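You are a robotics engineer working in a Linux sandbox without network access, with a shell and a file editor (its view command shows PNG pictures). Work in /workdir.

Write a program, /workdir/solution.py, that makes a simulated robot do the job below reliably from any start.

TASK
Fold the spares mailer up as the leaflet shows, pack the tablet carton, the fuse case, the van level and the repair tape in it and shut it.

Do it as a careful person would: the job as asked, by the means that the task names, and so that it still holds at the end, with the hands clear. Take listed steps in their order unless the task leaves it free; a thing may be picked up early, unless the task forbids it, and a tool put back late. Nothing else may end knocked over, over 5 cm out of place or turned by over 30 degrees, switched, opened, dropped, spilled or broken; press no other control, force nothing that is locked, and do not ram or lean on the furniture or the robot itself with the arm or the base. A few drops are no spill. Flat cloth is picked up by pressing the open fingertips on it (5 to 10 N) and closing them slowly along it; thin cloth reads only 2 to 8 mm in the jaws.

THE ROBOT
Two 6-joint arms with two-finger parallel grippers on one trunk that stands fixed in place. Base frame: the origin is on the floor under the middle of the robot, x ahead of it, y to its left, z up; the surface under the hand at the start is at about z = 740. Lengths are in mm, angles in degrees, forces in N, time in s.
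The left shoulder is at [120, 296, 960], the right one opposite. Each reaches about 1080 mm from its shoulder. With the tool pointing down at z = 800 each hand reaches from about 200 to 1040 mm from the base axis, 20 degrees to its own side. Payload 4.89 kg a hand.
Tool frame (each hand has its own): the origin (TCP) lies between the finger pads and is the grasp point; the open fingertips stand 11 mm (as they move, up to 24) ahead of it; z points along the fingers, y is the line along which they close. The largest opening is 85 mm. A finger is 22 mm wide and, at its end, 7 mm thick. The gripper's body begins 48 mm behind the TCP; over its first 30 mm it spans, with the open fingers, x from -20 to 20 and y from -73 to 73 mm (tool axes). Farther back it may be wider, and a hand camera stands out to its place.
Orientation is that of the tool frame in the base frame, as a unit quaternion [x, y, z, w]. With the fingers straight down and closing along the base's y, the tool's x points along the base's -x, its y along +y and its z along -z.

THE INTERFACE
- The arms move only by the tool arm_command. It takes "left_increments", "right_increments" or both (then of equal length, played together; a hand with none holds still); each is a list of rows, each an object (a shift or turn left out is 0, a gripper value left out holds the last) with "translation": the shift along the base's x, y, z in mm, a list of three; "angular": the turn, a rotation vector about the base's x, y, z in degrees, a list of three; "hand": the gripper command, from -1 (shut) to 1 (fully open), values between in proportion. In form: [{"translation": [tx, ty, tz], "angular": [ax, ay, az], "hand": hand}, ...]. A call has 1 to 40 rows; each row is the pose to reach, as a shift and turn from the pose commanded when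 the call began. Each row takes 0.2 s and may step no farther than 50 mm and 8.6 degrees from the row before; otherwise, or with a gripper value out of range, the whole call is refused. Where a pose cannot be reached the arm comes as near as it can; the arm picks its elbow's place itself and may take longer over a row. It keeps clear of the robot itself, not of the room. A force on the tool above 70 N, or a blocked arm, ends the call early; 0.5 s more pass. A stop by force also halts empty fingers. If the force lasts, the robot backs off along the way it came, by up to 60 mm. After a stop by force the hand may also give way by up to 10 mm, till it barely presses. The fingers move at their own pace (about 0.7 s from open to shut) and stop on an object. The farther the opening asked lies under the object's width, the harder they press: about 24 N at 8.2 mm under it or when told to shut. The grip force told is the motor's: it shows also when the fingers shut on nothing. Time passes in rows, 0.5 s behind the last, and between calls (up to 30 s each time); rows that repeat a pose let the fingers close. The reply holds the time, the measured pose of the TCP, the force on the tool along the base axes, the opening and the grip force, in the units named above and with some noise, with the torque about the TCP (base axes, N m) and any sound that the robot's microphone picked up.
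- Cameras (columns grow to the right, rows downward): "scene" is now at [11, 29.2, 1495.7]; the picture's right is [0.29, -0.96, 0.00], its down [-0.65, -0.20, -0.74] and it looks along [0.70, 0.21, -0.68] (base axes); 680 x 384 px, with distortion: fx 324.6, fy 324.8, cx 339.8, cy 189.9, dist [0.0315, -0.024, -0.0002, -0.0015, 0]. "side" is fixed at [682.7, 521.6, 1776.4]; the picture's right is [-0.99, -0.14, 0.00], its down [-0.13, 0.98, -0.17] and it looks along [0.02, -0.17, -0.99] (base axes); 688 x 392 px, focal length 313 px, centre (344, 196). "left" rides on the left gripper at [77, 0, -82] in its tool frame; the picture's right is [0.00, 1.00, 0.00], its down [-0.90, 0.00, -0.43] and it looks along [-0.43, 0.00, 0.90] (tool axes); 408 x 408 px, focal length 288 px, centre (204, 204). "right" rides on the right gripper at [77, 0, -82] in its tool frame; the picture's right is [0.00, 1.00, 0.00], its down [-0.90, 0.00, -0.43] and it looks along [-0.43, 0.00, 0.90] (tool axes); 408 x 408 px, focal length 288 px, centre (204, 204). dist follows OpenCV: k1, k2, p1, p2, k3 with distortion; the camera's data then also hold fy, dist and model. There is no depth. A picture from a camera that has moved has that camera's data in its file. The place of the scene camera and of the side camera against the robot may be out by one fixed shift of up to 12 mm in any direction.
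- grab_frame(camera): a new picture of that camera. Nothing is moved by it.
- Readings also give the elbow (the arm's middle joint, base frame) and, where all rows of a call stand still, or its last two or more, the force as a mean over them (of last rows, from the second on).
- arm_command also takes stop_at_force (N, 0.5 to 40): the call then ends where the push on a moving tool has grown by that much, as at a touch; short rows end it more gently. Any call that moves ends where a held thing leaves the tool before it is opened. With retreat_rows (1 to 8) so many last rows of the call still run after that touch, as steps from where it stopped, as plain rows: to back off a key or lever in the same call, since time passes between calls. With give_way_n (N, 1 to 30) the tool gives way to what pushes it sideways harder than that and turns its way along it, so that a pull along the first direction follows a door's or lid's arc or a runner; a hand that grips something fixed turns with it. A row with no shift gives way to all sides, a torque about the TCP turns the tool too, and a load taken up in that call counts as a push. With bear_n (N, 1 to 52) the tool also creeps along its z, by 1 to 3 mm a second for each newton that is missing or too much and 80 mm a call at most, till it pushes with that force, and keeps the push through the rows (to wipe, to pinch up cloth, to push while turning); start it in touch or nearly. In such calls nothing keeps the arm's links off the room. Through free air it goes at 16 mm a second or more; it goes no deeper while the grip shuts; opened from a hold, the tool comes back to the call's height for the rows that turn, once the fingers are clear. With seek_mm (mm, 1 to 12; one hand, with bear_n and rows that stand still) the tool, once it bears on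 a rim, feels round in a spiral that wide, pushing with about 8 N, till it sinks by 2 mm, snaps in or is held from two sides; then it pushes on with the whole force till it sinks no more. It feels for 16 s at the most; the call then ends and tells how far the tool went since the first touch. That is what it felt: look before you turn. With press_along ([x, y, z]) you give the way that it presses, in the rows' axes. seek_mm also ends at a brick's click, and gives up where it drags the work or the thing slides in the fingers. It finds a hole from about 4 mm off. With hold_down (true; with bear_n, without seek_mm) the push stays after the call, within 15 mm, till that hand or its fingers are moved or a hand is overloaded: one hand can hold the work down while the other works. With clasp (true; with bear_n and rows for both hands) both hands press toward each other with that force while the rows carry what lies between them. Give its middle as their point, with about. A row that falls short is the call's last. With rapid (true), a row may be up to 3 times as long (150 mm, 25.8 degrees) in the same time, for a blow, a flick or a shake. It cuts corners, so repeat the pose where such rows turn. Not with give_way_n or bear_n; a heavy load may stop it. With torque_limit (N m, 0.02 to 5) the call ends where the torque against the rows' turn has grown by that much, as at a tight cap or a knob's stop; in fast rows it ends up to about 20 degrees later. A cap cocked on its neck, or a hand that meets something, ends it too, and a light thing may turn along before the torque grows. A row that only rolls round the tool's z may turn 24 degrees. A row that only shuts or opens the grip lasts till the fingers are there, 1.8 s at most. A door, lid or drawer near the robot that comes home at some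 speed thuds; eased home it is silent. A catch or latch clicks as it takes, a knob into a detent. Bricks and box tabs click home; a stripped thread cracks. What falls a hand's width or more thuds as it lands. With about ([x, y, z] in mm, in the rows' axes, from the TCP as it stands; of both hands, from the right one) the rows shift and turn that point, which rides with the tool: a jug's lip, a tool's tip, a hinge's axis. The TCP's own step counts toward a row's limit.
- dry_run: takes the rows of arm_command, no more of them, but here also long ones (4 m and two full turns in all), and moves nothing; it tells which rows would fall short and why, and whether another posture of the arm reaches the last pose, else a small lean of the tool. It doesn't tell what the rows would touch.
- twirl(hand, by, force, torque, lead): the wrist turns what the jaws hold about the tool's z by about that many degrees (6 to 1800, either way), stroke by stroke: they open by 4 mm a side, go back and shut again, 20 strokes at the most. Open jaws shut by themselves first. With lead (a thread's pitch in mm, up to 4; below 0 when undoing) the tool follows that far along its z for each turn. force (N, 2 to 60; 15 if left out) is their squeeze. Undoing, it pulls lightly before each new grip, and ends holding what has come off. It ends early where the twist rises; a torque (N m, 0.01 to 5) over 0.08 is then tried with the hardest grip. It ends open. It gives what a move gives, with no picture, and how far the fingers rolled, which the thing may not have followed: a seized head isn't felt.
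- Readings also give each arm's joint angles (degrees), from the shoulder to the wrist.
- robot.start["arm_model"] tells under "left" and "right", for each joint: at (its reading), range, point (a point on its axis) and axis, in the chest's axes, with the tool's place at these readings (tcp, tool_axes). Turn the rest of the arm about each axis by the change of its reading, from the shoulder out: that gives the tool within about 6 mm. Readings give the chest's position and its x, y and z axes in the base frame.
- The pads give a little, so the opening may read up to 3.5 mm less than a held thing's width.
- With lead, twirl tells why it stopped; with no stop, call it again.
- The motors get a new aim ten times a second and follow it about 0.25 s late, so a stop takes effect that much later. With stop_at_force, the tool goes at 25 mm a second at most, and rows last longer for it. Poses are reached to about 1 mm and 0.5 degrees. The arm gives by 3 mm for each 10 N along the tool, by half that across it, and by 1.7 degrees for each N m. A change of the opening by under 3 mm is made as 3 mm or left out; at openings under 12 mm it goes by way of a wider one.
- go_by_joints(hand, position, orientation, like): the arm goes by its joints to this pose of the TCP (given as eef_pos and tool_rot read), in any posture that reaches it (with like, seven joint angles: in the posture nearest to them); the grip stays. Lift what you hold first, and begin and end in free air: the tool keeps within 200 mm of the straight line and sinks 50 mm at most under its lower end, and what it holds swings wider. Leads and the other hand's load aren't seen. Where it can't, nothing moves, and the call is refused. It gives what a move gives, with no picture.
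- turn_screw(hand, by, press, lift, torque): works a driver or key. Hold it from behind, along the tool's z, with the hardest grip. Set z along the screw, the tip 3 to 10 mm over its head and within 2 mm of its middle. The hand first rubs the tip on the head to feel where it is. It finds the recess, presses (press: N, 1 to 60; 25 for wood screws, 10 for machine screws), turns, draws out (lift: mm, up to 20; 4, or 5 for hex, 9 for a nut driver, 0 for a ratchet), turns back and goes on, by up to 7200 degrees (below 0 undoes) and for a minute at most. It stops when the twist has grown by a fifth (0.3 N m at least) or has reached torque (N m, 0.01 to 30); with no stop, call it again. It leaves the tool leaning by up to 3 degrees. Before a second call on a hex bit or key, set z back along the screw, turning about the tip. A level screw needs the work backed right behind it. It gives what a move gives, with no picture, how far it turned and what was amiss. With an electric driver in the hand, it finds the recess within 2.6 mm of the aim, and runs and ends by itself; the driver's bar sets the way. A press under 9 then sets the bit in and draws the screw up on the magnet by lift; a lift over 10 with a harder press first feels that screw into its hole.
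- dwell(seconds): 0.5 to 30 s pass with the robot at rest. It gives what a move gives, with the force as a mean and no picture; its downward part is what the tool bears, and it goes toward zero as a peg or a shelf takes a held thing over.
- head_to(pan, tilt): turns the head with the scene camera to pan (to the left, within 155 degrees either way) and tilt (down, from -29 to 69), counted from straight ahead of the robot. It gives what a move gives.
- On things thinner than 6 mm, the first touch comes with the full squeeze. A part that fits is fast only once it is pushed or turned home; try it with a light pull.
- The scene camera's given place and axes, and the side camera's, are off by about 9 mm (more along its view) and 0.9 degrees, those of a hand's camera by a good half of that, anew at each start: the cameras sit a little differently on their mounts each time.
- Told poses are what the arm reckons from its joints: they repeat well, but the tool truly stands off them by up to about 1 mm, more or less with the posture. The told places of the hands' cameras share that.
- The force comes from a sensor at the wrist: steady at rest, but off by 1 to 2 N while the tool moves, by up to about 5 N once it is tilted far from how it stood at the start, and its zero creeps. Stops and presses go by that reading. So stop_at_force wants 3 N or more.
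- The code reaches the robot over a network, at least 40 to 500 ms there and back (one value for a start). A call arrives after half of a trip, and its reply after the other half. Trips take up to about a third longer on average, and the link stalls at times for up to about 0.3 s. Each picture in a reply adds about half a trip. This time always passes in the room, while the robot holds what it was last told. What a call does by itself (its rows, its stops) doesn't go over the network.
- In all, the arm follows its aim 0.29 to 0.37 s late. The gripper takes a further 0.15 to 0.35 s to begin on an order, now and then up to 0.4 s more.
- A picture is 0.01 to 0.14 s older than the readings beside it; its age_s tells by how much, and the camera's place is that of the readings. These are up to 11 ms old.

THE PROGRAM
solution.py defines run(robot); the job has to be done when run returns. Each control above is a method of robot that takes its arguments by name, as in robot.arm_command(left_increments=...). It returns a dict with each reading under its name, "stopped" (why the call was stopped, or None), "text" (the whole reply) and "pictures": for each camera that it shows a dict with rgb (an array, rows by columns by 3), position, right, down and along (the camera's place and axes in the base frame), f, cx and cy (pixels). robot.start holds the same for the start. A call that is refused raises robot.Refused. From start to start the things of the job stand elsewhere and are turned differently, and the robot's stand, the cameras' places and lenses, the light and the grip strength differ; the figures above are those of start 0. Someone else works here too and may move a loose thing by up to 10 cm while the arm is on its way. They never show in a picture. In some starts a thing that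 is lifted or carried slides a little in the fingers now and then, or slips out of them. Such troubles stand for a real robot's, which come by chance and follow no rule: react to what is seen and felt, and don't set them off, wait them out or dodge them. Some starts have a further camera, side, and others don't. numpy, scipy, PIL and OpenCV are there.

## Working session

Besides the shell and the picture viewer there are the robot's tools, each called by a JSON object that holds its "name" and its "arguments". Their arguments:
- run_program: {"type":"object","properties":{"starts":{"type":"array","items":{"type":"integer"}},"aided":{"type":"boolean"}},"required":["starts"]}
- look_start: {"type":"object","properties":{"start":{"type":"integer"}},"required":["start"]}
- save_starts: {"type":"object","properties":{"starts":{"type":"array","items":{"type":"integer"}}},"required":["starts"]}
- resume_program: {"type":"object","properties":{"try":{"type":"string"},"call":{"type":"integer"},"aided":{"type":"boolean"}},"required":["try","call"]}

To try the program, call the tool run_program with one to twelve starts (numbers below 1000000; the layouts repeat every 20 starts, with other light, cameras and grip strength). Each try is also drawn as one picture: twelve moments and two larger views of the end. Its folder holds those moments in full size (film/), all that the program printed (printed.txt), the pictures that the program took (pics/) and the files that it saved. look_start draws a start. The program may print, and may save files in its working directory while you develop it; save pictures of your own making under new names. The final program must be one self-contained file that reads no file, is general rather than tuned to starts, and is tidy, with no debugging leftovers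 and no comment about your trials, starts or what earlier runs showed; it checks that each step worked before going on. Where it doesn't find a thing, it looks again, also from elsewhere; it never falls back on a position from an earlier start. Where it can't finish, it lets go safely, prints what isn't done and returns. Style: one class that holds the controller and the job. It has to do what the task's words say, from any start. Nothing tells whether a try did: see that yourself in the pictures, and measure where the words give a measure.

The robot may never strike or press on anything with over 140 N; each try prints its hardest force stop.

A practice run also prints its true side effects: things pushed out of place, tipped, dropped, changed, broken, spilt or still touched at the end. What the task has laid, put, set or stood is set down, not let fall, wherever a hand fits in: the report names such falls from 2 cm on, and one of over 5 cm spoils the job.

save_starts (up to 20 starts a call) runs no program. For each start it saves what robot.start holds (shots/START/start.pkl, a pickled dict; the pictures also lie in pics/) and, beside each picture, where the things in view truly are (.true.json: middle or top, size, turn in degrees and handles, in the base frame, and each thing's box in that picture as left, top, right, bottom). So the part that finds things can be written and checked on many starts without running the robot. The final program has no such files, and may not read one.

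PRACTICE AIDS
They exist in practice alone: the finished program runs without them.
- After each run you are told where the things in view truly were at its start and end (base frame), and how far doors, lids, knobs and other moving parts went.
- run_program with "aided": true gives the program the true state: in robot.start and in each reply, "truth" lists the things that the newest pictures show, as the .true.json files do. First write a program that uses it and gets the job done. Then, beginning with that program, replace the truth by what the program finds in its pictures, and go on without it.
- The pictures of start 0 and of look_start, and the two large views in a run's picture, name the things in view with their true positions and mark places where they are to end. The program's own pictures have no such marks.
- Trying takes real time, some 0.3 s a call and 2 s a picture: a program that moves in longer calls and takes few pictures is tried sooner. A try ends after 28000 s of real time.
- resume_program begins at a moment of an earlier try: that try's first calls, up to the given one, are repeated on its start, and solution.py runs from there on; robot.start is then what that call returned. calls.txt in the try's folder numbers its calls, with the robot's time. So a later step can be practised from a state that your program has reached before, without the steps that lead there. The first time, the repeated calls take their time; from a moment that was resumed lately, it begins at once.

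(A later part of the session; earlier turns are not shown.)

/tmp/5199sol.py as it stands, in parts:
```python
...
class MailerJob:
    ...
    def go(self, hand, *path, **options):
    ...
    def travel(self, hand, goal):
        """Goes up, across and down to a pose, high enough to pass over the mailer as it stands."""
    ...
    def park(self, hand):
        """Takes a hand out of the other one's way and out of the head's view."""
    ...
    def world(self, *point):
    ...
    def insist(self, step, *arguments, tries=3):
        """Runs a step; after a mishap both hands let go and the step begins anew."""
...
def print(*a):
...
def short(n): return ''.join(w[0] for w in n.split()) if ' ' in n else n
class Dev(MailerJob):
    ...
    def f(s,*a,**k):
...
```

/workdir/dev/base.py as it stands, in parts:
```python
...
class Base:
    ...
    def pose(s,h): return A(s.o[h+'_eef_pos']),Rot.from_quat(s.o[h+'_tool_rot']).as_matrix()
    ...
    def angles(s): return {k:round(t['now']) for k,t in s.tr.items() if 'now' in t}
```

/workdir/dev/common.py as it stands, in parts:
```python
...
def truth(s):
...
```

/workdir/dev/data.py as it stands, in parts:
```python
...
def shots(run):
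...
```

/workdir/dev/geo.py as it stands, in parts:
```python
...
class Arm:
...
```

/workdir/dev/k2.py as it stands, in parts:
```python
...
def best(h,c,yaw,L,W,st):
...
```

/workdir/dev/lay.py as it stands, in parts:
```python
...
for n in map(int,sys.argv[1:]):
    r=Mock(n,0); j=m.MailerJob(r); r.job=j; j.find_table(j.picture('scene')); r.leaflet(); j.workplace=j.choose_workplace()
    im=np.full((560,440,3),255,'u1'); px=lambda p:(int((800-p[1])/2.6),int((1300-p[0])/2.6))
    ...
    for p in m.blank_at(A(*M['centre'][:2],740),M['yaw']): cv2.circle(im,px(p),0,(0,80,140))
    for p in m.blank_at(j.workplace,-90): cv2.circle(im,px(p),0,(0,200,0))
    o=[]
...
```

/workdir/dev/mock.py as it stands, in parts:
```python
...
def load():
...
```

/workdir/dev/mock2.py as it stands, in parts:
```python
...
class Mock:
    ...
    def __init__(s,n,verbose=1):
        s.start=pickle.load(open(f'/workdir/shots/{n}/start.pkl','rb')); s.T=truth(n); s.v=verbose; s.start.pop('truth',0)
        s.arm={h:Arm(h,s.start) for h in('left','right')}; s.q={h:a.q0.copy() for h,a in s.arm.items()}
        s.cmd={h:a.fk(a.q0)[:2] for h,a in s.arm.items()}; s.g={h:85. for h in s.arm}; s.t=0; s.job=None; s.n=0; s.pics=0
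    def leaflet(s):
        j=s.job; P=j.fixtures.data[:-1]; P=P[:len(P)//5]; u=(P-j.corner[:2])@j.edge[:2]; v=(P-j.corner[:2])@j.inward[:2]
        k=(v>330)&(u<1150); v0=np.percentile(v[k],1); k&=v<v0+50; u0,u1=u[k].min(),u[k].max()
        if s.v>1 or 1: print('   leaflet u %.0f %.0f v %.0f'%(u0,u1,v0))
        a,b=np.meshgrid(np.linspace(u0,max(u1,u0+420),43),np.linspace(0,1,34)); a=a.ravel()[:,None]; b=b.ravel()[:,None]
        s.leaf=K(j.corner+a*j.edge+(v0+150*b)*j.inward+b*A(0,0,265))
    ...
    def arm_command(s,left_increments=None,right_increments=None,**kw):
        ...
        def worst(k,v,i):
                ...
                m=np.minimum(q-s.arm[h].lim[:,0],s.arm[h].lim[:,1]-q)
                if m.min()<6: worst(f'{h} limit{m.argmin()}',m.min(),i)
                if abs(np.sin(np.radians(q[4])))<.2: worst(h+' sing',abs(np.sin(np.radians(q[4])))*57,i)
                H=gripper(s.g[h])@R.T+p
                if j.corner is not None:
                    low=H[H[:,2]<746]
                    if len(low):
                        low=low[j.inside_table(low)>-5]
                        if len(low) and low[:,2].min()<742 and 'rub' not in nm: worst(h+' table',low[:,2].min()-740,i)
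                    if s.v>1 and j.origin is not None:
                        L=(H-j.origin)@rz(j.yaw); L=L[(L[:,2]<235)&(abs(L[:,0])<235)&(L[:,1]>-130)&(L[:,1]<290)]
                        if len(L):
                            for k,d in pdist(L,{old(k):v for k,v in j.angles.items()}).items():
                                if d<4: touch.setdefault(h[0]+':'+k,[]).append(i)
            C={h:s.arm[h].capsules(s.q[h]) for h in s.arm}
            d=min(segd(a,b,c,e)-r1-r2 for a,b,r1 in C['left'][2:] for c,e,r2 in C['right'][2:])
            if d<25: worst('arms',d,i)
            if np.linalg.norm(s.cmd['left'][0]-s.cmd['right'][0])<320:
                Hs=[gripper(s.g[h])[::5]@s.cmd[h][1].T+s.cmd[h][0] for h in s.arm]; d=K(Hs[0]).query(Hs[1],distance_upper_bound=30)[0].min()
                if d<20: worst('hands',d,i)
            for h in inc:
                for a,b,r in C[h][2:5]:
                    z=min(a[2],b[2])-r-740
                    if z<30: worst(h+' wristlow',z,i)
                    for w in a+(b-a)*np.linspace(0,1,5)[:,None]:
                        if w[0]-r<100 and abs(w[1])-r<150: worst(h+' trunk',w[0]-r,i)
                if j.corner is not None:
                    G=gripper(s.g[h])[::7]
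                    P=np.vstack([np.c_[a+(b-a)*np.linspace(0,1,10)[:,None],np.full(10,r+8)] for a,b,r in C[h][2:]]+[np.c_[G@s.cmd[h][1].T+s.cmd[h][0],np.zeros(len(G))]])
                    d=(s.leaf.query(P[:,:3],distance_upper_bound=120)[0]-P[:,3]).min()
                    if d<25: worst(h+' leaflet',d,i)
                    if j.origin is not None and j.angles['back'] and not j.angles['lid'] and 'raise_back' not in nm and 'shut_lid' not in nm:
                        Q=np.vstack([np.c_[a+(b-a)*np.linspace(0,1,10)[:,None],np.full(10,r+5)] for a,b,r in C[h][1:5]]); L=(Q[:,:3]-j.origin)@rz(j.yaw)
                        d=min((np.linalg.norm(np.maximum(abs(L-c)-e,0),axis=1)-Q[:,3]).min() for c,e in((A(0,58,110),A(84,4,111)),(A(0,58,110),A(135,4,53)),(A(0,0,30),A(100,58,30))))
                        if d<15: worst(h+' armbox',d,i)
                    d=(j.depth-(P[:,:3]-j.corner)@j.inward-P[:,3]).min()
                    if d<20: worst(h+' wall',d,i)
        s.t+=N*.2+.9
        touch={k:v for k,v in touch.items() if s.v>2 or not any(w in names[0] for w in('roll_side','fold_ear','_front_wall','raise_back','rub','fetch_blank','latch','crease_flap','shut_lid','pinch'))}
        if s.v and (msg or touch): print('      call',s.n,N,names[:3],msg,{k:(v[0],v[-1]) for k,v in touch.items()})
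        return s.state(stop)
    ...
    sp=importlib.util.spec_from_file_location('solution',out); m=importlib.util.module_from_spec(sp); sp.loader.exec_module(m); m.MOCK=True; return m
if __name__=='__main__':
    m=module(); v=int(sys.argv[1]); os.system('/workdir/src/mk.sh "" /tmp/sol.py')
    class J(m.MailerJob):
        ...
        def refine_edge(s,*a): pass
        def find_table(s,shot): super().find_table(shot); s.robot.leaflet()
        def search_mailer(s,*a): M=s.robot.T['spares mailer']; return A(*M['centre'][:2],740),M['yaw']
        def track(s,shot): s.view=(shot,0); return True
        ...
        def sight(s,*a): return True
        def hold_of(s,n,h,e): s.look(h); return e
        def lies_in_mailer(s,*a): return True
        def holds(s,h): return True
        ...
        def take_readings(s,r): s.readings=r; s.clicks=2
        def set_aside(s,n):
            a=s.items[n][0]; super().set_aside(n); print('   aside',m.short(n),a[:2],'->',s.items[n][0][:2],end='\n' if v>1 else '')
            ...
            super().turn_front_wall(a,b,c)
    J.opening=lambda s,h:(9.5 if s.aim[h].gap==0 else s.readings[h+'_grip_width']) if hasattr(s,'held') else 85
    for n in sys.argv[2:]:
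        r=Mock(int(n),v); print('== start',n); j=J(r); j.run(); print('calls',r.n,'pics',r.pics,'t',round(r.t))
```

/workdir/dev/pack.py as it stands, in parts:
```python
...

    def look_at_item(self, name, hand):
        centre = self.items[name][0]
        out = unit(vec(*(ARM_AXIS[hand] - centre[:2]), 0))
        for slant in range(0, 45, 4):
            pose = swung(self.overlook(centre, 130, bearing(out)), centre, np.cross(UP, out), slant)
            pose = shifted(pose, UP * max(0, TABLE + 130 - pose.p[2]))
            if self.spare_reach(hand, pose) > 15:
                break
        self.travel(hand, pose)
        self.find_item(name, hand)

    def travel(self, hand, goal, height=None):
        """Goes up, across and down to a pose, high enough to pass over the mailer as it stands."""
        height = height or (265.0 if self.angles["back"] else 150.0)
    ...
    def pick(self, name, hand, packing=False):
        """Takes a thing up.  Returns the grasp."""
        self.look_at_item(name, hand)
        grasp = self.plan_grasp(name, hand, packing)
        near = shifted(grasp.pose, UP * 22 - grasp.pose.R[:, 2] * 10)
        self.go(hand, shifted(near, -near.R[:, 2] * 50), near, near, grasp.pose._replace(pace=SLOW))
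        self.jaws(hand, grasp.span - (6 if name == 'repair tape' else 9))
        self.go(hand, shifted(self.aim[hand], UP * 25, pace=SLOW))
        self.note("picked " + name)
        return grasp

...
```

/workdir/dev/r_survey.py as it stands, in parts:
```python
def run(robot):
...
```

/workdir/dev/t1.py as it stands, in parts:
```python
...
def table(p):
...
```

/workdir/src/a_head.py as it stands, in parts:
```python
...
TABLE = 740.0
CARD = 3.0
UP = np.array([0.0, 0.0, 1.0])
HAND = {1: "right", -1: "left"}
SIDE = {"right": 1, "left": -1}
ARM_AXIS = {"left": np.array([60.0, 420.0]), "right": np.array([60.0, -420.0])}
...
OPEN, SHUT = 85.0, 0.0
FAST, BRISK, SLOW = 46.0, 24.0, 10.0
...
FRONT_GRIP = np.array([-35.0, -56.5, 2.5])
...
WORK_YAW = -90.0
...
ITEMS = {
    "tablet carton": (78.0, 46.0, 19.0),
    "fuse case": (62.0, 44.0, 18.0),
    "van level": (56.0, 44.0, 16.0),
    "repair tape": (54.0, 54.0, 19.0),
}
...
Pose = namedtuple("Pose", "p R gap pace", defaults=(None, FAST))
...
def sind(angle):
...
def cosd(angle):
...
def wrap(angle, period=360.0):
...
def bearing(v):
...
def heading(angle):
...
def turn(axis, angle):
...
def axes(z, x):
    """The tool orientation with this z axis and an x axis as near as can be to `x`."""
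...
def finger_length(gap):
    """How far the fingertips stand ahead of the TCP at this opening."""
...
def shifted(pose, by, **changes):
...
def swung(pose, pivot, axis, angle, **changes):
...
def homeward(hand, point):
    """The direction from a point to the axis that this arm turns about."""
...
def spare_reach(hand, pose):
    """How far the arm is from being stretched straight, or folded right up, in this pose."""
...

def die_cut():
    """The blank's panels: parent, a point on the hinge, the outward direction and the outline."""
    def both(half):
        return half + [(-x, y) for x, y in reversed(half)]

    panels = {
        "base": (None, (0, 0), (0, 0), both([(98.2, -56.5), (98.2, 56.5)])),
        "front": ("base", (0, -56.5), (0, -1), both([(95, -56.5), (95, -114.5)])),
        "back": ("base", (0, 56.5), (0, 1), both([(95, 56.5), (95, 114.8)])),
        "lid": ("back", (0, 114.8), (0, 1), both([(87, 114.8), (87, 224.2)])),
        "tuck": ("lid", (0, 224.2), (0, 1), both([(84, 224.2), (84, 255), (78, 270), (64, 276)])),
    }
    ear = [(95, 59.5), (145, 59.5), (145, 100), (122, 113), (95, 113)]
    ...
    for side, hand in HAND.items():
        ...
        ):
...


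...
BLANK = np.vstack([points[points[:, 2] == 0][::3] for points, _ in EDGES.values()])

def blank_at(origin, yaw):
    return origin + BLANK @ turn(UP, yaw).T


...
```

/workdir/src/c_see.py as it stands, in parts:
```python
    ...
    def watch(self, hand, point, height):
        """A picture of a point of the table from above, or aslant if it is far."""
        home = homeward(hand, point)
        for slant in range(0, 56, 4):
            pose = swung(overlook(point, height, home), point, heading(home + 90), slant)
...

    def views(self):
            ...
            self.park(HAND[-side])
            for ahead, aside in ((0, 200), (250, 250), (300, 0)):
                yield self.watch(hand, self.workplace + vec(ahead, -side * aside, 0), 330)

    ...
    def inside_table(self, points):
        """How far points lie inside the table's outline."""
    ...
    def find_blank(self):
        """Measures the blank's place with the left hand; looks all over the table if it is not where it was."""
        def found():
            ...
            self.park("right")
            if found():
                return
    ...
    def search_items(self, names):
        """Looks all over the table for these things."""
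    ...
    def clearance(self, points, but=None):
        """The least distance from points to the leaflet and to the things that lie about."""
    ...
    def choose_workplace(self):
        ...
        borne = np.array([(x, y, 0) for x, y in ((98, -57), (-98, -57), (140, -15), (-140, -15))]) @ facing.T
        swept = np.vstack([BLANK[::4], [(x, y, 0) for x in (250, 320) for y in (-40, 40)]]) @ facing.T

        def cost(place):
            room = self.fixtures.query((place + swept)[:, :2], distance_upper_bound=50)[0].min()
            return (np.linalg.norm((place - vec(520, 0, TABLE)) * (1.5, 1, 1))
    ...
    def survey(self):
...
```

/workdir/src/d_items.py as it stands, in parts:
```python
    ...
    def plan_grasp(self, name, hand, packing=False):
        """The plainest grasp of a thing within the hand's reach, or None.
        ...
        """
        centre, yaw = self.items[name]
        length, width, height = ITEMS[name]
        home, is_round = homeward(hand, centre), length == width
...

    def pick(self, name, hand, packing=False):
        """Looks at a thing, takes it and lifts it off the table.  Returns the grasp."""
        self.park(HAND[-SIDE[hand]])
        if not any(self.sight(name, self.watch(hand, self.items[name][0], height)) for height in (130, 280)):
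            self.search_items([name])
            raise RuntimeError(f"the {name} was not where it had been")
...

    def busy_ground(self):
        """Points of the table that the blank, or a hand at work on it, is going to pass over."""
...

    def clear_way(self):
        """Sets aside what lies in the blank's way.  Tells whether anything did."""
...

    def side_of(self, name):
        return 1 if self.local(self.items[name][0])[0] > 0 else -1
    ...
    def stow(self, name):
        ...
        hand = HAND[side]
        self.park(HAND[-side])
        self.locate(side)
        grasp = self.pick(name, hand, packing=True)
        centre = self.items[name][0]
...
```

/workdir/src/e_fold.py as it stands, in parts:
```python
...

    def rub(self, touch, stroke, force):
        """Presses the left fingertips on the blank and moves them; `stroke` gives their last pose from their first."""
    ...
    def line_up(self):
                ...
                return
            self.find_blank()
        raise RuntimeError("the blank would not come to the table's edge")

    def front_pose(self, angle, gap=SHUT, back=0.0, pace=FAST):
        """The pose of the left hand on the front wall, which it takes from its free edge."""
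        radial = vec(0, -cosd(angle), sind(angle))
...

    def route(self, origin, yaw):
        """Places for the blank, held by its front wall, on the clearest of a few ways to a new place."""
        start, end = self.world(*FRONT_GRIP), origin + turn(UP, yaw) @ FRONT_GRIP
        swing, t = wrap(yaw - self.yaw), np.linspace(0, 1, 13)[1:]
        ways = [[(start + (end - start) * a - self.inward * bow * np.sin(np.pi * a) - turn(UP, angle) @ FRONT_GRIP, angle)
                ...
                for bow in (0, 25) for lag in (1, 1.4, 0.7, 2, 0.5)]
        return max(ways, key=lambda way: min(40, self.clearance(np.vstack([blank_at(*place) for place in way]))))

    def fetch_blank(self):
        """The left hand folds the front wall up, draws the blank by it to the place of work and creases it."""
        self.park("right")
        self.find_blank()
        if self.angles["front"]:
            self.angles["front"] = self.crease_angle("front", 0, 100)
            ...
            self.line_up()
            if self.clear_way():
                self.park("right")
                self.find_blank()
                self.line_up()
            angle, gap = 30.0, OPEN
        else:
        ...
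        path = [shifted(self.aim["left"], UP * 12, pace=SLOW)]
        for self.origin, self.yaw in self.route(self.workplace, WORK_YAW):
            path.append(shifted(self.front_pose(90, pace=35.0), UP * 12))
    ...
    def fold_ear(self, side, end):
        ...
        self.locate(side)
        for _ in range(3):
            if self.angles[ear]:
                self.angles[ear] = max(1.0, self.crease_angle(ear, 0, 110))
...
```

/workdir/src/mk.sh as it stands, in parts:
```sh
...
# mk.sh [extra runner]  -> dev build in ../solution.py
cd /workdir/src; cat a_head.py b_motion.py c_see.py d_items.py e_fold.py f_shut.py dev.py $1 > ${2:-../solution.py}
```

```bash
cd /workdir/src; python3 - <<'E'
s=open('e_fold.py').read()
a=s.index('    def rub('); b=s.index('    def front_pose')
s=s[:a]+'''    def rub(self, hand, touch, stroke, force):
        """Presses the fingertips on something and moves them; `stroke` gives their last pose from their first."""
        self.travel(hand, shifted(touch, UP * 60))
        self.go(hand, shifted(touch, UP * 25), shifted(touch, UP * 6, pace=SLOW))
        if not self.go(hand, shifted(touch, -UP * 8, pace=3.0), stop_at_force=4):
            raise RuntimeError("the fingertips met nothing")
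        start = self.aim[hand]
        self.go(hand, *[start] * 3, *[stroke(start)] * 2, bear_n=force, press_along=[0, 0, -1])
        self.go(hand, shifted(self.aim[hand], UP * 20, pace=SLOW))

    def twist(self, angle):
        """Turns the blank on the table, with a fingertip on each end of a back ear's crease."""
        options = []
        for side in HAND:
            pivot = self.world(side * 95, 86, CARD)
            home = homeward("left", pivot)
            azimuth = home + wrap(self.yaw + angle / 2 - home, 180) - angle / 2
            touch = Pose(pivot + UP * finger_length(52), axes(-UP, heading(azimuth)), 52.0)
            way = [(pivot + turn(UP, part) @ (self.origin - pivot), self.yaw + part) for part in np.linspace(0, angle, 6)[1:]]
            merit = (min(30, self.clearance(swept(way))) + 3 * min(0, self.inside_table([way[-1][0], pivot]).min() - 60)
                     + 10 * min(0, spare_reach("left", touch) - 10) - 0.02 * np.linalg.norm(way[-1][0] - self.workplace))
            options.append((merit, touch, way))
        _, touch, way = max(options, key=lambda option: option[0])
        if not self.clear_way(way):
            self.rub("left", touch, lambda pose: swung(pose, pose.p, UP, angle / 0.9, pace=8.0), 24)
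            self.origin, self.yaw = way[-1]

    def slide(self, distance):
        """Slides the blank toward the table's edge.  It follows about half of a fingertip's stroke."""
        way = [(self.origin - self.inward * part, self.yaw) for part in np.linspace(0, distance, 6)[1:]]
        if not self.clear_way(way):
            touch = fingertip_on("left", self.world(*FRONT_GRIP[:2], CARD) + self.inward * (100 if distance > 0 else 50), 30)
            self.rub("left", touch, lambda pose: shifted(pose, -self.inward * distance / 0.54, pace=6.0), 6)
            self.origin, self.yaw = way[-1]

    def line_up(self):
        """Turns and slides the blank until its front wall stands out over the table's edge and its way is clear."""
        square = bearing(self.edge) - 180
        least, most = np.clip(-175 - square, -27, 10), np.clip(-105 - square, 20, 40)
        for _ in range(14):
            skew = wrap(self.yaw - square)
            overhang = (self.corner - self.world(*FRONT_GRIP)) @ self.inward
            if not least <= skew <= most:
                self.twist(np.clip(np.clip(skew, least + 10, most - 10) - skew, -45, 45))
            elif not 0 < overhang < 30:
                self.slide(np.clip(12 - overhang, -40, 80))
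            elif not self.clear_way(self.route()):
                return
            self.find_blank()
        raise RuntimeError("the blank would not come to the table's edge")

'''+s[b:]
s=s.replace('''    def route(self, origin, yaw):
        """Places for the blank, held by its front wall, on the clearest of a few ways to a new place."""
        start, end = self.world(*FRONT_GRIP), origin + turn(UP, yaw) @ FRONT_GRIP
        swing, t = wrap(yaw - self.yaw), np.linspace(0, 1, 13)[1:]''','''    def route(self):
        """Places for the blank, held by its front wall, on the clearest of a few ways to the place of work."""
        start, end = self.world(*FRONT_GRIP), self.workplace + turn(UP, WORK_YAW) @ FRONT_GRIP
        swing, t = wrap(WORK_YAW - self.yaw), np.linspace(0, 1, 13)[1:]''')
s=s.replace("self.clearance(np.vstack([blank_at(*place) for place in way]))","self.clearance(swept(way))")
s=s.replace('''        self.park("right")
        self.find_blank()
        if self.angles["front"]:''','''        self.find_blank()
        if self.angles["front"]:''')
s=s.replace('''            if self.clear_way():
                self.park("right")
                self.find_blank()
                self.line_up()
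''','')
s=s.replace("self.route(self.workplace, WORK_YAW)","self.route()")
open('e_fold.py','w').write(s)

s=open('a_head.py').read()
s=s.replace('''def blank_at(origin, yaw):
    return origin + BLANK @ turn(UP, yaw).T
''','''def swept(places):
    """Points on the flat blank's edges at each of these places and headings."""
    return np.vstack([origin + BLANK @ turn(UP, yaw).T for origin, yaw in places])
''')
s=s.replace('''def die_cut():''','''def fingertip_on(hand, point, lean):
    """A pose with the shut fingertips on a point, and the hand leaning back toward its arm."""
    home = heading(homeward(hand, point))
    rotation = axes(-home * sind(lean) - UP * cosd(lean), home)
    return Pose(point - rotation @ (11, 0, finger_length(SHUT)), rotation, SHUT)


def die_cut():''')
open('a_head.py','w').write(s)

s=open('c_see.py').read()
s=s.replace('''        home = homeward(hand, point)
        for slant''','''        self.park(HAND[-SIDE[hand]])
        home = homeward(hand, point)
        for slant''')
s=s.replace('''            self.park(HAND[-side])
            for ahead''','''            for ahead''')
s=s.replace('''            self.park("right")
            if found():''','''            if found():''')
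s=s.replace('''    def lies_in_mailer(''','''    def look_at_item(self, name, hand):
        """Measures a thing's place with a hand; looks all over the table if it is not where it was."""
        for _ in range(3):
            if any(self.sight(name, self.watch(hand, self.items[name][0], height)) for height in (150, 280)):
                return
            self.search_items([name])
            hand = self.nearer_hand(name)
        raise RuntimeError(f"the {name} is not to be made out")

    def nearer_hand(self, name):
        return min(SIDE, key=lambda hand: np.linalg.norm(self.items[name][0][:2] - ARM_AXIS[hand]))

    def lies_in_mailer(''')
s=s.replace('''        swept = np.vstack([BLANK[::4], [(x, y, 0) for x in (250, 320) for y in (-40, 40)]]) @ facing.T''','''        covered = np.vstack([BLANK[::4], [(x, y, 0) for x in (250, 320) for y in (-40, 40)]]) @ facing.T''').replace("(place + swept)","(place + covered)")
s=s.replace('''        self.find_blank()
        self.refine_edge(self.view[0])
        for name in ITEMS:
            self.sight(name, self.view[0])
''','''        for name in reversed(ITEMS):
            self.look_at_item(name, self.nearer_hand(name))
        self.find_blank()
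        self.refine_edge(self.view[0])
''')
open('c_see.py','w').write(s)

s=open('d_items.py').read()
a=s.index('    def pick('); b=s.index('        for _ in range(3):\n            planned')
s=s[:a]+'''    def draw_nearer(self, name, hand):
        """Drags a thing that is too far to grasp toward the arm, with the fingertips on its top."""
        centre = self.items[name][0]
        home = heading(homeward(hand, centre))
        touch = fingertip_on(hand, centre + UP * ITEMS[name][2] - home * 14, 48)
        if spare_reach(hand, touch) < 0:
            raise RuntimeError(f"the {name} is out of reach")
        self.rub(hand, touch, lambda pose: shifted(pose, home * 55, pace=5.0), 4)
        self.look_at_item(name, hand)

    def pick(self, name, hand, packing=False):
        """Takes a thing that has just been looked at, and lifts it off the table.  Returns the grasp."""
'''+s[b:]
a=s.index('    def busy_ground('); b=s.index('        centre, yaw = self.items[name]\n        swing')
s=s[:a]+'''    def work_ground(self):
        """Points of the table that the blank and the hands need at the place of work."""
        lanes = [(side * x, y, 0) for side in HAND for x in (270, 320, 370) for y in (-40, 40)]
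        return self.workplace + np.vstack([BLANK, lanes]) @ turn(UP, WORK_YAW).T

    def free_spot(self, name, hand):
        """A place out of the way that this hand reaches, and the hand of its side too.  Returns its merit as well."""
        busy = cKDTree(np.vstack([self.work_ground(), swept([(self.origin, self.yaw)] + self.route())])[:, :2])
        spots = np.array([(x, y, TABLE) for x in range(300, 900, 20) for y in range(-500, 700, 20)])
        aside = (spots - self.workplace) @ heading(WORK_YAW)
        reached = {side: abs(np.linalg.norm(spots[:, :2] - ARM_AXIS[HAND[side]], axis=1) - 650) < 215 for side in HAND}
        # Until the blank has been fetched, the left side is kept for it.
        usable = (((aside > 170) & reached[1] | (aside < -170) & reached[-1] & bool(self.angles["front"]))
                  & reached[SIDE[hand]] & (self.inside_table(spots) > 60) & (self.fixtures.query(spots[:, :2])[0] > 100)
                  & ((spots - self.corner) @ self.inward < self.depth - 210))
        merit = (np.minimum(busy.query(spots[:, :2])[0], 90) + 1.5 * np.minimum(self.gaps(spots, name).min(0), 70)
                 - 0.05 * np.linalg.norm(spots - self.workplace, axis=1) - 25 * reached[-SIDE[hand]] - 1000 * ~usable)
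        return merit.max(), spots[merit.argmax()]

    def set_aside(self, name):
        """Moves a thing to a free spot, with the hand that does that best."""
        def plans():
            return [(merit - grasp.cost, hand, spot) for hand in SIDE for grasp in [self.plan_grasp(name, hand)] if grasp
                    for merit, spot in [self.free_spot(name, hand)]]

        self.look_at_item(name, self.nearer_hand(name))
        for _ in range(5):
            if not plans():
                self.draw_nearer(name, self.nearer_hand(name))
        merit, hand, spot = max(plans(), key=lambda plan: plan[0], default=(-np.inf, None, None))
        if merit < -500:
            raise RuntimeError(f"there is no way to move the {name}")
        self.park(HAND[-SIDE[hand]])
        grasp = self.pick(name, hand)
'''+s[b:]
a=s.index('    def clear_way('); b=s.index('    def side_of')
s=s[:a]+'''    def clear_way(self, way):
        """Sets aside what the blank would run into, on this way or at the place of work.  Tells whether it did."""
        gaps = [self.gaps(points)[1:].min(1) for points in (swept([(self.origin, self.yaw)]), swept(way), self.work_ground())]
        crowding = [name for name, now, passing, working in zip(self.items, *gaps) if passing < min(8, now - 3) or working < 35]
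        for name in crowding:
            self.insist(self.set_aside, name)
        return bool(crowding)

'''+s[b:]
s=s.replace('''        grasp = self.pick(name, hand, packing=True)''','''        self.look_at_item(name, hand)
        grasp = self.pick(name, hand, packing=True)''')
open('d_items.py','w').write(s)

s=open('../dev/mock2.py').read()
s=s.replace("        def find_table(s,shot): super().find_table(shot); s.robot.leaflet()\n","""        def find_table(s,shot): table(s,shot)
        def draw_nearer(s,n,h):
            super().draw_nearer(n,h); c=s.items[n][0]; s.items[n]=(c+30*m.heading(m.homeward(h,c)),s.items[n][1]); out.append('drag '+m.short(n))
""")
a=s.index("        def set_aside(s,n):"); b=s.index("    J.opening")
s=s[:a]+'''        def pick(s,n,h,packing=False):
            g=super().pick(n,h,packing); s.last='%s%.0f/c%.0f'%(h[0],np.degrees(np.arccos(-g.pose.R[2,2])),g.cost)
            if packing and g.cost>10: out.append(f'pack {m.short(n)} {s.last}')
            return g
        def set_aside(s,n):
            super().set_aside(n); out.append(f'{m.short(n)} {s.last}->{s.items[n][0][:2].astype(int)}'); s.robot.spots[n]=s.items[n]
        def rub(s,*a): s.rubbed=1; super().rub(*a)
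        def twist(s,a):
            s.rubbed=0; super().twist(a)
            if s.rubbed: out.append('twist %.0f clear %.0f'%(a,s.clearance(m.swept([(s.origin,s.yaw)]))))
        def slide(s,a):
            s.rubbed=0; super().slide(a)
            if s.rubbed: out.append('slide %.0f clear %.0f'%(a,s.clearance(m.swept([(s.origin,s.yaw)]))))
        def turn_front_wall(s,a,b,c):
            if b==90 and a<90: out.append('route %.0f %s'%(s.clearance(m.swept(s.route())),s.workplace[:2].astype(int)))
            super().turn_front_wall(a,b,c)
'''+s[b:]
s=s.replace("print('== start',n); j=J(r); j.run(); print('calls',r.n,'pics',r.pics,'t',round(r.t))","print('== start',n); out=[]; r.spots={}; j=J(r); j.run(); print('  ',', '.join(out),'| t',round(r.t))")
s=s.replace("if __name__=='__main__':","""def table(j,shot):
    n=j.robot.no; F=glob.glob(f'/workdir/runs/*_start*/survey.pkl'); F=[f for f in F if int(f.split('start')[1].split('/')[0])%20==n]
    if F:
        d=pickle.load(open(sorted(F)[-1],'rb')); j.corner,j.edge,j.inward,j.depth,j.fixtures=d['corner'],d['edge'],d['inward'],d['depth'],K(d['fixtures'])
    else:
        if os.path.exists(f'/workdir/runs/021_start{n+20}'):
            import data; shot=data.pic([x for x in data.shots(f'021_start{n+20}') if x['camera']=='scene'][0])
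        type(j).__mro__[-2].find_table(j,shot)
    j.robot.leaflet()
if __name__=='__main__':""")
s=s.replace("s.T=truth(n); s.v=verbose;","s.T=truth(n); s.no=n; s.v=verbose;").replace("if s.v>1 or 1: print('   leaflet","if s.v>1: print('   leaflet")
s=s.replace("if d<15: worst(h+' armbox',d,i)","if d<6.5: worst(h+' armbox',d,i)").replace("if z<30: worst(h+' wristlow'","if z<20: worst(h+' wristlow'").replace("low[:,2].min()<742 and","low[:,2].min()<741 and")
open('../dev/mock2.py','w').write(s)
E
cd ../dev; cat > mall.sh <<'E'
(python3 mock2.py 1 0 1 2 3 4 5 6 7 8 9 > /tmp/m1.txt 2>&1) & python3 mock2.py 1 10 11 12 13 14 15 16 17 18 19 > /tmp/m2.txt 2>&1; wait; cat /tmp/m1.txt /tmp/m2.txt | grep -v "The mailer is folded" | cut -c1-300
E
bash mall.sh
```

```text
== start 0
   vl r0/c0->[ 680 -200], rt r0/c0->[ 800 -140], twist -12 clear 20, slide 30 clear 36, route 59 [510  30], tc l43/c79->[660 260] | t 747
== start 1
   vl r0/c0->[ 680 -200], rt r0/c0->[ 780 -160], slide 80 clear 96, route 38 [480  30], fc l37/c43->[620 260], tc l12/c18->[740 240] | t 753
== start 2
   vl r0/c0->[ 680 -200], rt r0/c0->[ 780 -160], slide 80 clear 154, route 41 [500  40], drag tc, drag tc, tc l37/c82->[640 280], fc l22/c28->[760 260] | t 782
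== start 3
      call 97 16 ['travel:408', 'fetch_blank:1068', 'fold_front:1223'] {'left limit2': (4.0, 14)} {}
      call 98 6 ['fetch_blank:1069', 'fold_front:1223', 'fold:1254'] {'left limit2': (5.3, 0)} {}
   fc l0/c0->[ 660 -180], vl r0/c0->[ 780 -140], rt r0/c0->[ 660 -300], twist -19 clear 44, slide 80 clear 118, slide 39 clear 177, route 60 [500  50], tc l37/c58->[640 280] | t 788
== start 4
Trying again: the blank would not come to the table's edge.
Trying again: the blank would not come to the table's edge.
Trying again: the blank would not come to the table's edge.
Stopped: the blank would not come to the table's edge.  Not done: folding the mailer, packing it, shutting it.
   vl r0/c0->[ 440 -160], vl r0/c0->[ 440 -160], vl r0/c0->[ 440 -160], vl r0/c0->[ 440 -160], vl r0/c0->[ 440 -160], vl r0/c0->[ 440 -160], vl r0/c0->[ 440 -160], vl r0/c0->[ 440 -160], vl r0/c0->[ 440 -160], vl r0/c0->[ 440 -160], vl r0/c0->[ 440 -160], vl r0/c0->[ 440 -160], vl r0/c0->[ 440 -160]
== start 5
      call 87 2 ['pick:834', 'set_aside:908', 'bring_nearer:940'] {'left leaflet': (7.8, 1)} {}
      call 88 1 ['look:469', 'pick:835', 'set_aside:908'] {'left leaflet': (7.8, 0)} {}
      call 89 4 ['pick:839', 'set_aside:908', 'bring_nearer:940'] {'left leaflet': (1.1, 2)} {}
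      call 90 1 ['pick:841', 'set_aside:908', 'bring_nearer:940'] {'left leaflet': (5.8, 0)} {}
      call 91 3 ['pick:842', 'set_aside:908', 'bring_nearer:940'] {'left leaflet': (8.5, 0)} {}
      call 92 15 ['haul:855', 'set_aside:913', 'bring_nearer:940'] {'left leaflet': (10.1, 0)} {}
   vl r0/c0->[ 720 -140], slide 80 clear 95, slide 34 clear 125, route 68 [480  90], rt l0/c0->[620 320], tc l12/c18->[740 300], fc l43/c64->[680 400] | t 777
== start 6
      call 91 10 ['travel:408', 'pick:833', 'set_aside:908'] {'right leaflet': (-37.6, 9)} {}
      call 92 2 ['pick:834', 'set_aside:908', 'bring_nearer:940'] {'right leaflet': (-44.2, 0)} {}
      call 93 1 ['look:469', 'pick:835', 'set_aside:908'] {'right leaflet': (-42.5, 0)} {}
      call 94 4 ['pick:839', 'set_aside:908', 'bring_nearer:940'] {'right leaflet': (-45.8, 1)} {}
      call 95 1 ['pick:841', 'set_aside:908', 'bring_nearer:940'] {'right leaflet': (-43.4, 0)} {}
      call 96 3 ['pick:842', 'set_aside:908', 'bring_nearer:940'] {'right leaflet': (-46.1, 0)} {}
      call 97 10 ['haul:855', 'set_aside:913', 'bring_nearer:940'] {'right leaflet': (-43.2, 0)} {}
      call 116 20 ['pinch_front_wall:1114', 'fold_left_ear:1230', 'fold:1257'] {'hands': (1.4, 15), 'arms': (17.5, 19)} {}
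      call 117 1 ['pinch_front_wall:1115', 'fold_left_ear:1230', 'fold:1257'] {'arms': (17.5, 0)} {}
      call 118 13 ['travel:408', 'locate:652', 'fold_ear:1094'] {'arms': (7.2, 1), 'hands': (0.7, 3)} {}
      call 138 10 ['roll_side_wall:1215', 'fold_right_side:1239', 'fold:1257'] {'right wall': (15.9, 9)} {}
      call 208 3 ['travel:408', 'pick:833', 'stow:953'] {'right wall': (18.3, 2)} {}
      call 209 2 ['pick:834', 'stow:953', 'pack:981'] {'right wall': (19.3, 0)} {}
   vl r0/c0->[ 620 -320], rt r0/c0->[ 640 -200], slide 80 clear 69, route 63 [520  90], tc r37/c43->[ 780 -120], fc l43/c73->[ 380 -120] | t 755
== start 7
   fc l0/c0->[ 640 -140], vl r0/c0->[ 760 -100], rt r0/c0->[ 620 -260], slide 80 clear 93, slide 25 clear 117, route 60 [480  90], tc l37/c82->[620 320] | t 770
== start 8
   vl r0/c0->[ 660 -220], rt r0/c0->[ 780 -200], slide 80 clear 54, slide 80 clear 104, slide 14 clear 116, route 86 [500  50], tc l22/c22->[640 280], fc l22/c28->[760 260] | t 790
== start 9
Trying again: the blank would not come to the table's edge.
Trying again: the blank would not come to the table's edge.
Trying again: the blank would not come to the table's edge.
Stopped: the blank would not come to the table's edge.  Not done: folding the mailer, packing it, shutting it.
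   tc l12/c18->[ 360 -100], vl r0/c0->[ 860 -100], rt r0/c0->[ 540 -300], rt r0/c0->[ 540 -300], rt r0/c0->[ 540 -300], rt r0/c0->[ 540 -300], rt r0/c0->[ 540 -300], rt r0/c0->[ 540 -300], rt r0/c0->[ 540 -300], rt r0/c0->[ 540 -300], rt r0/c0->[ 540 -300], rt r0/c0->[ 540 -300], rt r0/c0->[ 540 -30
== start 10
      call 57 10 ['haul:855', 'set_aside:913', 'clear_way:925'] {'right leaflet': (24.3, 3)} {}
   vl r0/c0->[ 680 -200], rt r12/c12->[ 780 -160], slide 80 clear 55, slide 69 clear 65, route 73 [500  40], fc l12/c12->[640 280], drag tc, tc l30/c81->[740 260] | t 785
== start 11
   vl r0/c0->[ 700 -180], rt r0/c0->[ 800 -120], slide 80 clear 29, route 57 [490  50], tc l0/c0->[640 280], fc l37/c58->[760 260] | t 755
== start 12
   vl r0/c0->[ 680 -280], slide 80 clear 80, route 44 [540 -40], rt r12/c12->[ 780 -260], fc l30/c36->[680 200], tc l22/c28->[780 180] | t 748
== start 13
      call 90 11 ['travel:408', 'pick:833', 'set_aside:908'] {'left leaflet': (7.9, 10)} {}
      call 91 2 ['pick:834', 'set_aside:908', 'bring_nearer:940'] {'left leaflet': (1.1, 1)} {}
      call 92 1 ['look:469', 'pick:835', 'set_aside:908'] {'left leaflet': (1.1, 0)} {}
      call 93 4 ['pick:839', 'set_aside:908', 'bring_nearer:940'] {'left leaflet': (0.4, 0)} {}
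      call 94 1 ['pick:841', 'set_aside:908', 'bring_nearer:940'] {'left leaflet': (0.5, 0)} {}
      call 95 3 ['pick:842', 'set_aside:908', 'bring_nearer:940'] {'left leaflet': (0.9, 1)} {}
      call 96 16 ['haul:855', 'set_aside:913', 'bring_nearer:940'] {'left leaflet': (1.4, 0)} {}
   vl r0/c0->[ 720 -140], rt r0/c0->[ 620 -240], slide 79 clear 79, route 42 [480  80], fc l37/c43->[620 320], tc l37/c67->[720 300] | t 754
== start 14
      call 36 11 ['travel:408', 'pick:833', 'set_aside:908'] {'left limit2': (5.6, 10)} {}
   tc l0/c0->[ 640 -220], vl r0/c0->[ 760 -220], rt r0/c0->[ 840 -160], twist 45 clear 130, twist 40 clear 55, slide 80 clear 219, slide 44 clear 249, route 58 [510  50], fc l43/c79->[660 280] | t 818
== start 15
   vl r0/c0->[ 680 -200], rt r0/c0->[ 780 -160], slide 80 clear 134, route 60 [500  30], tc l43/c79->[640 260], fc l30/c60->[760 240] | t 759
== start 16
   fc l12/c12->[ 640 -180], vl r0/c0->[ 760 -160], rt r0/c0->[ 680 -280], slide 80 clear 85, slide 47 clear 95, route 56 [500  60], tc l43/c49->[640 300] | t 772
== start 17
   fc l12/c12->[ 640 -180], vl r0/c0->[ 760 -180], rt r0/c0->[ 680 -280], slide 80 clear 99, slide 18 clear 99, route 56 [500  60], tc l22/c22->[640 300] | t 765
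== start 18
   vl r0/c0->[ 640 -280], rt r0/c0->[ 780 -220], slide 80 clear 57, slide 80 clear 93, route 79 [510  40], fc l0/c6->[660 280], tc l30/c36->[760 260] | t 760
== start 19
   vl r0/c0->[ 700 -180], rt r0/c0->[ 660 -280], slide 73 clear 51, route 53 [500  60], fc l12/c42->[640 300], tc l22/c28->[740 280] | t 753
```

```bash
cd /workdir/dev; sed -i "s/j.find_table(j.picture('scene')); r.leaflet();/table(j,j.picture('scene'));/; s/j=m.MailerJob(r)/j=type('J',(m.MailerJob,),{})(r)/" lay.py; python3 lay.py 4 6 9 5 13 3; python3 - <<'E'
import sys; sys.path.insert(0,'/workdir/dev')
from common import *
for n in (4,9): print(truth(n)['leaflet'])
from geo import *
a=Arm('left'); print(a.lim,a.q0)
E
```

```text
{'name': 'leaflet', 'centre': [740.0, -310.0, 873.0], 'size': [420.0, 193.0, 265.0], 'yaw': -178.0, 'tilt': 0, 'foot_top_z': [740.0, 1005.0]}
{'name': 'leaflet', 'centre': [881.0, -301.0, 873.0], 'size': [420.0, 193.0, 265.0], 'yaw': -178.0, 'tilt': 0, 'foot_top_z': [740.0, 1005.0]}
[[-170.  170.]
 [ -95.  112.]
 [   2.  164.]
 [ -66.  273.]
 [-170.  170.]
 [-175.  175.]] [-25.7   7.  104.5 111.5  90.  -25.6]Traceback (most recent call last):
  File "/workdir/dev/lay.py", line 13, in <module>
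    for p in m.blank_at(A(*M['centre'][:2],740),M['yaw']): cv2.circle(im,px(p),0,(0,80,140))
             ^^^^^^^^^^
AttributeError: module 'solution' has no attribute 'blank_at'
```

View /tmp/m.png

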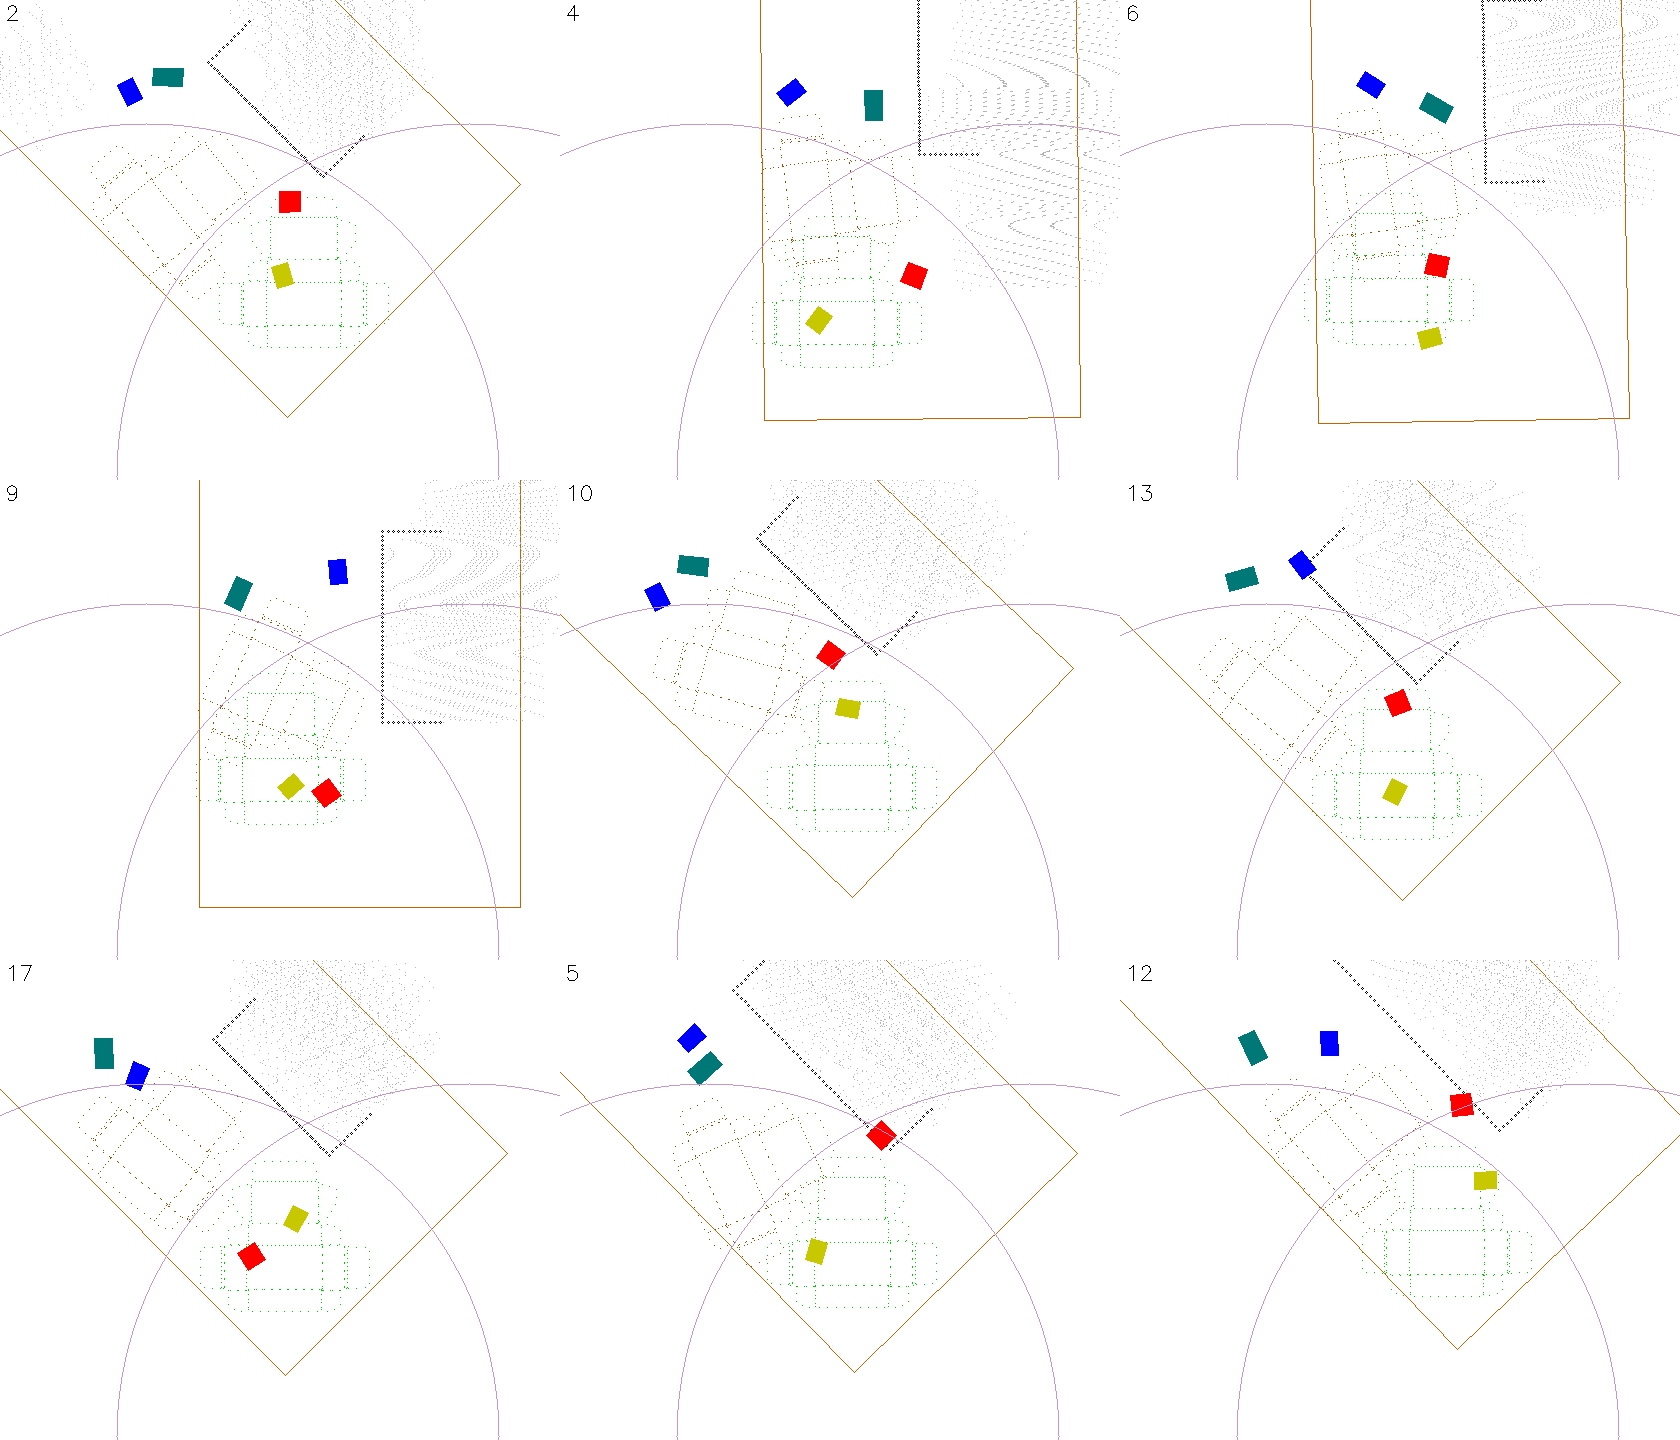

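```bash
cd /workdir/dev; sed -i "s/m.blank_at(A(\*M\['centre'\]\[:2\],740),M\['yaw'\])/m.swept([(A(*M['centre'][:2],740),M['yaw'])])/; s/m.blank_at(j.workplace,-90)/j.work_ground()/" lay.py; python3 lay.py 4 6 9
```

```text
4 ['tc L1059 R1046', 'fc L1023 R1175', 'vl L502 R681', 'rt L752 R602']
6 ['tc L1056 R1038', 'fc L1056 R1167', 'vl L558 R549', 'rt L707 R677']
9 ['tc L974 R1119', 'fc L1118 R1057', 'vl L582 R641', 'rt L634 R565']
```

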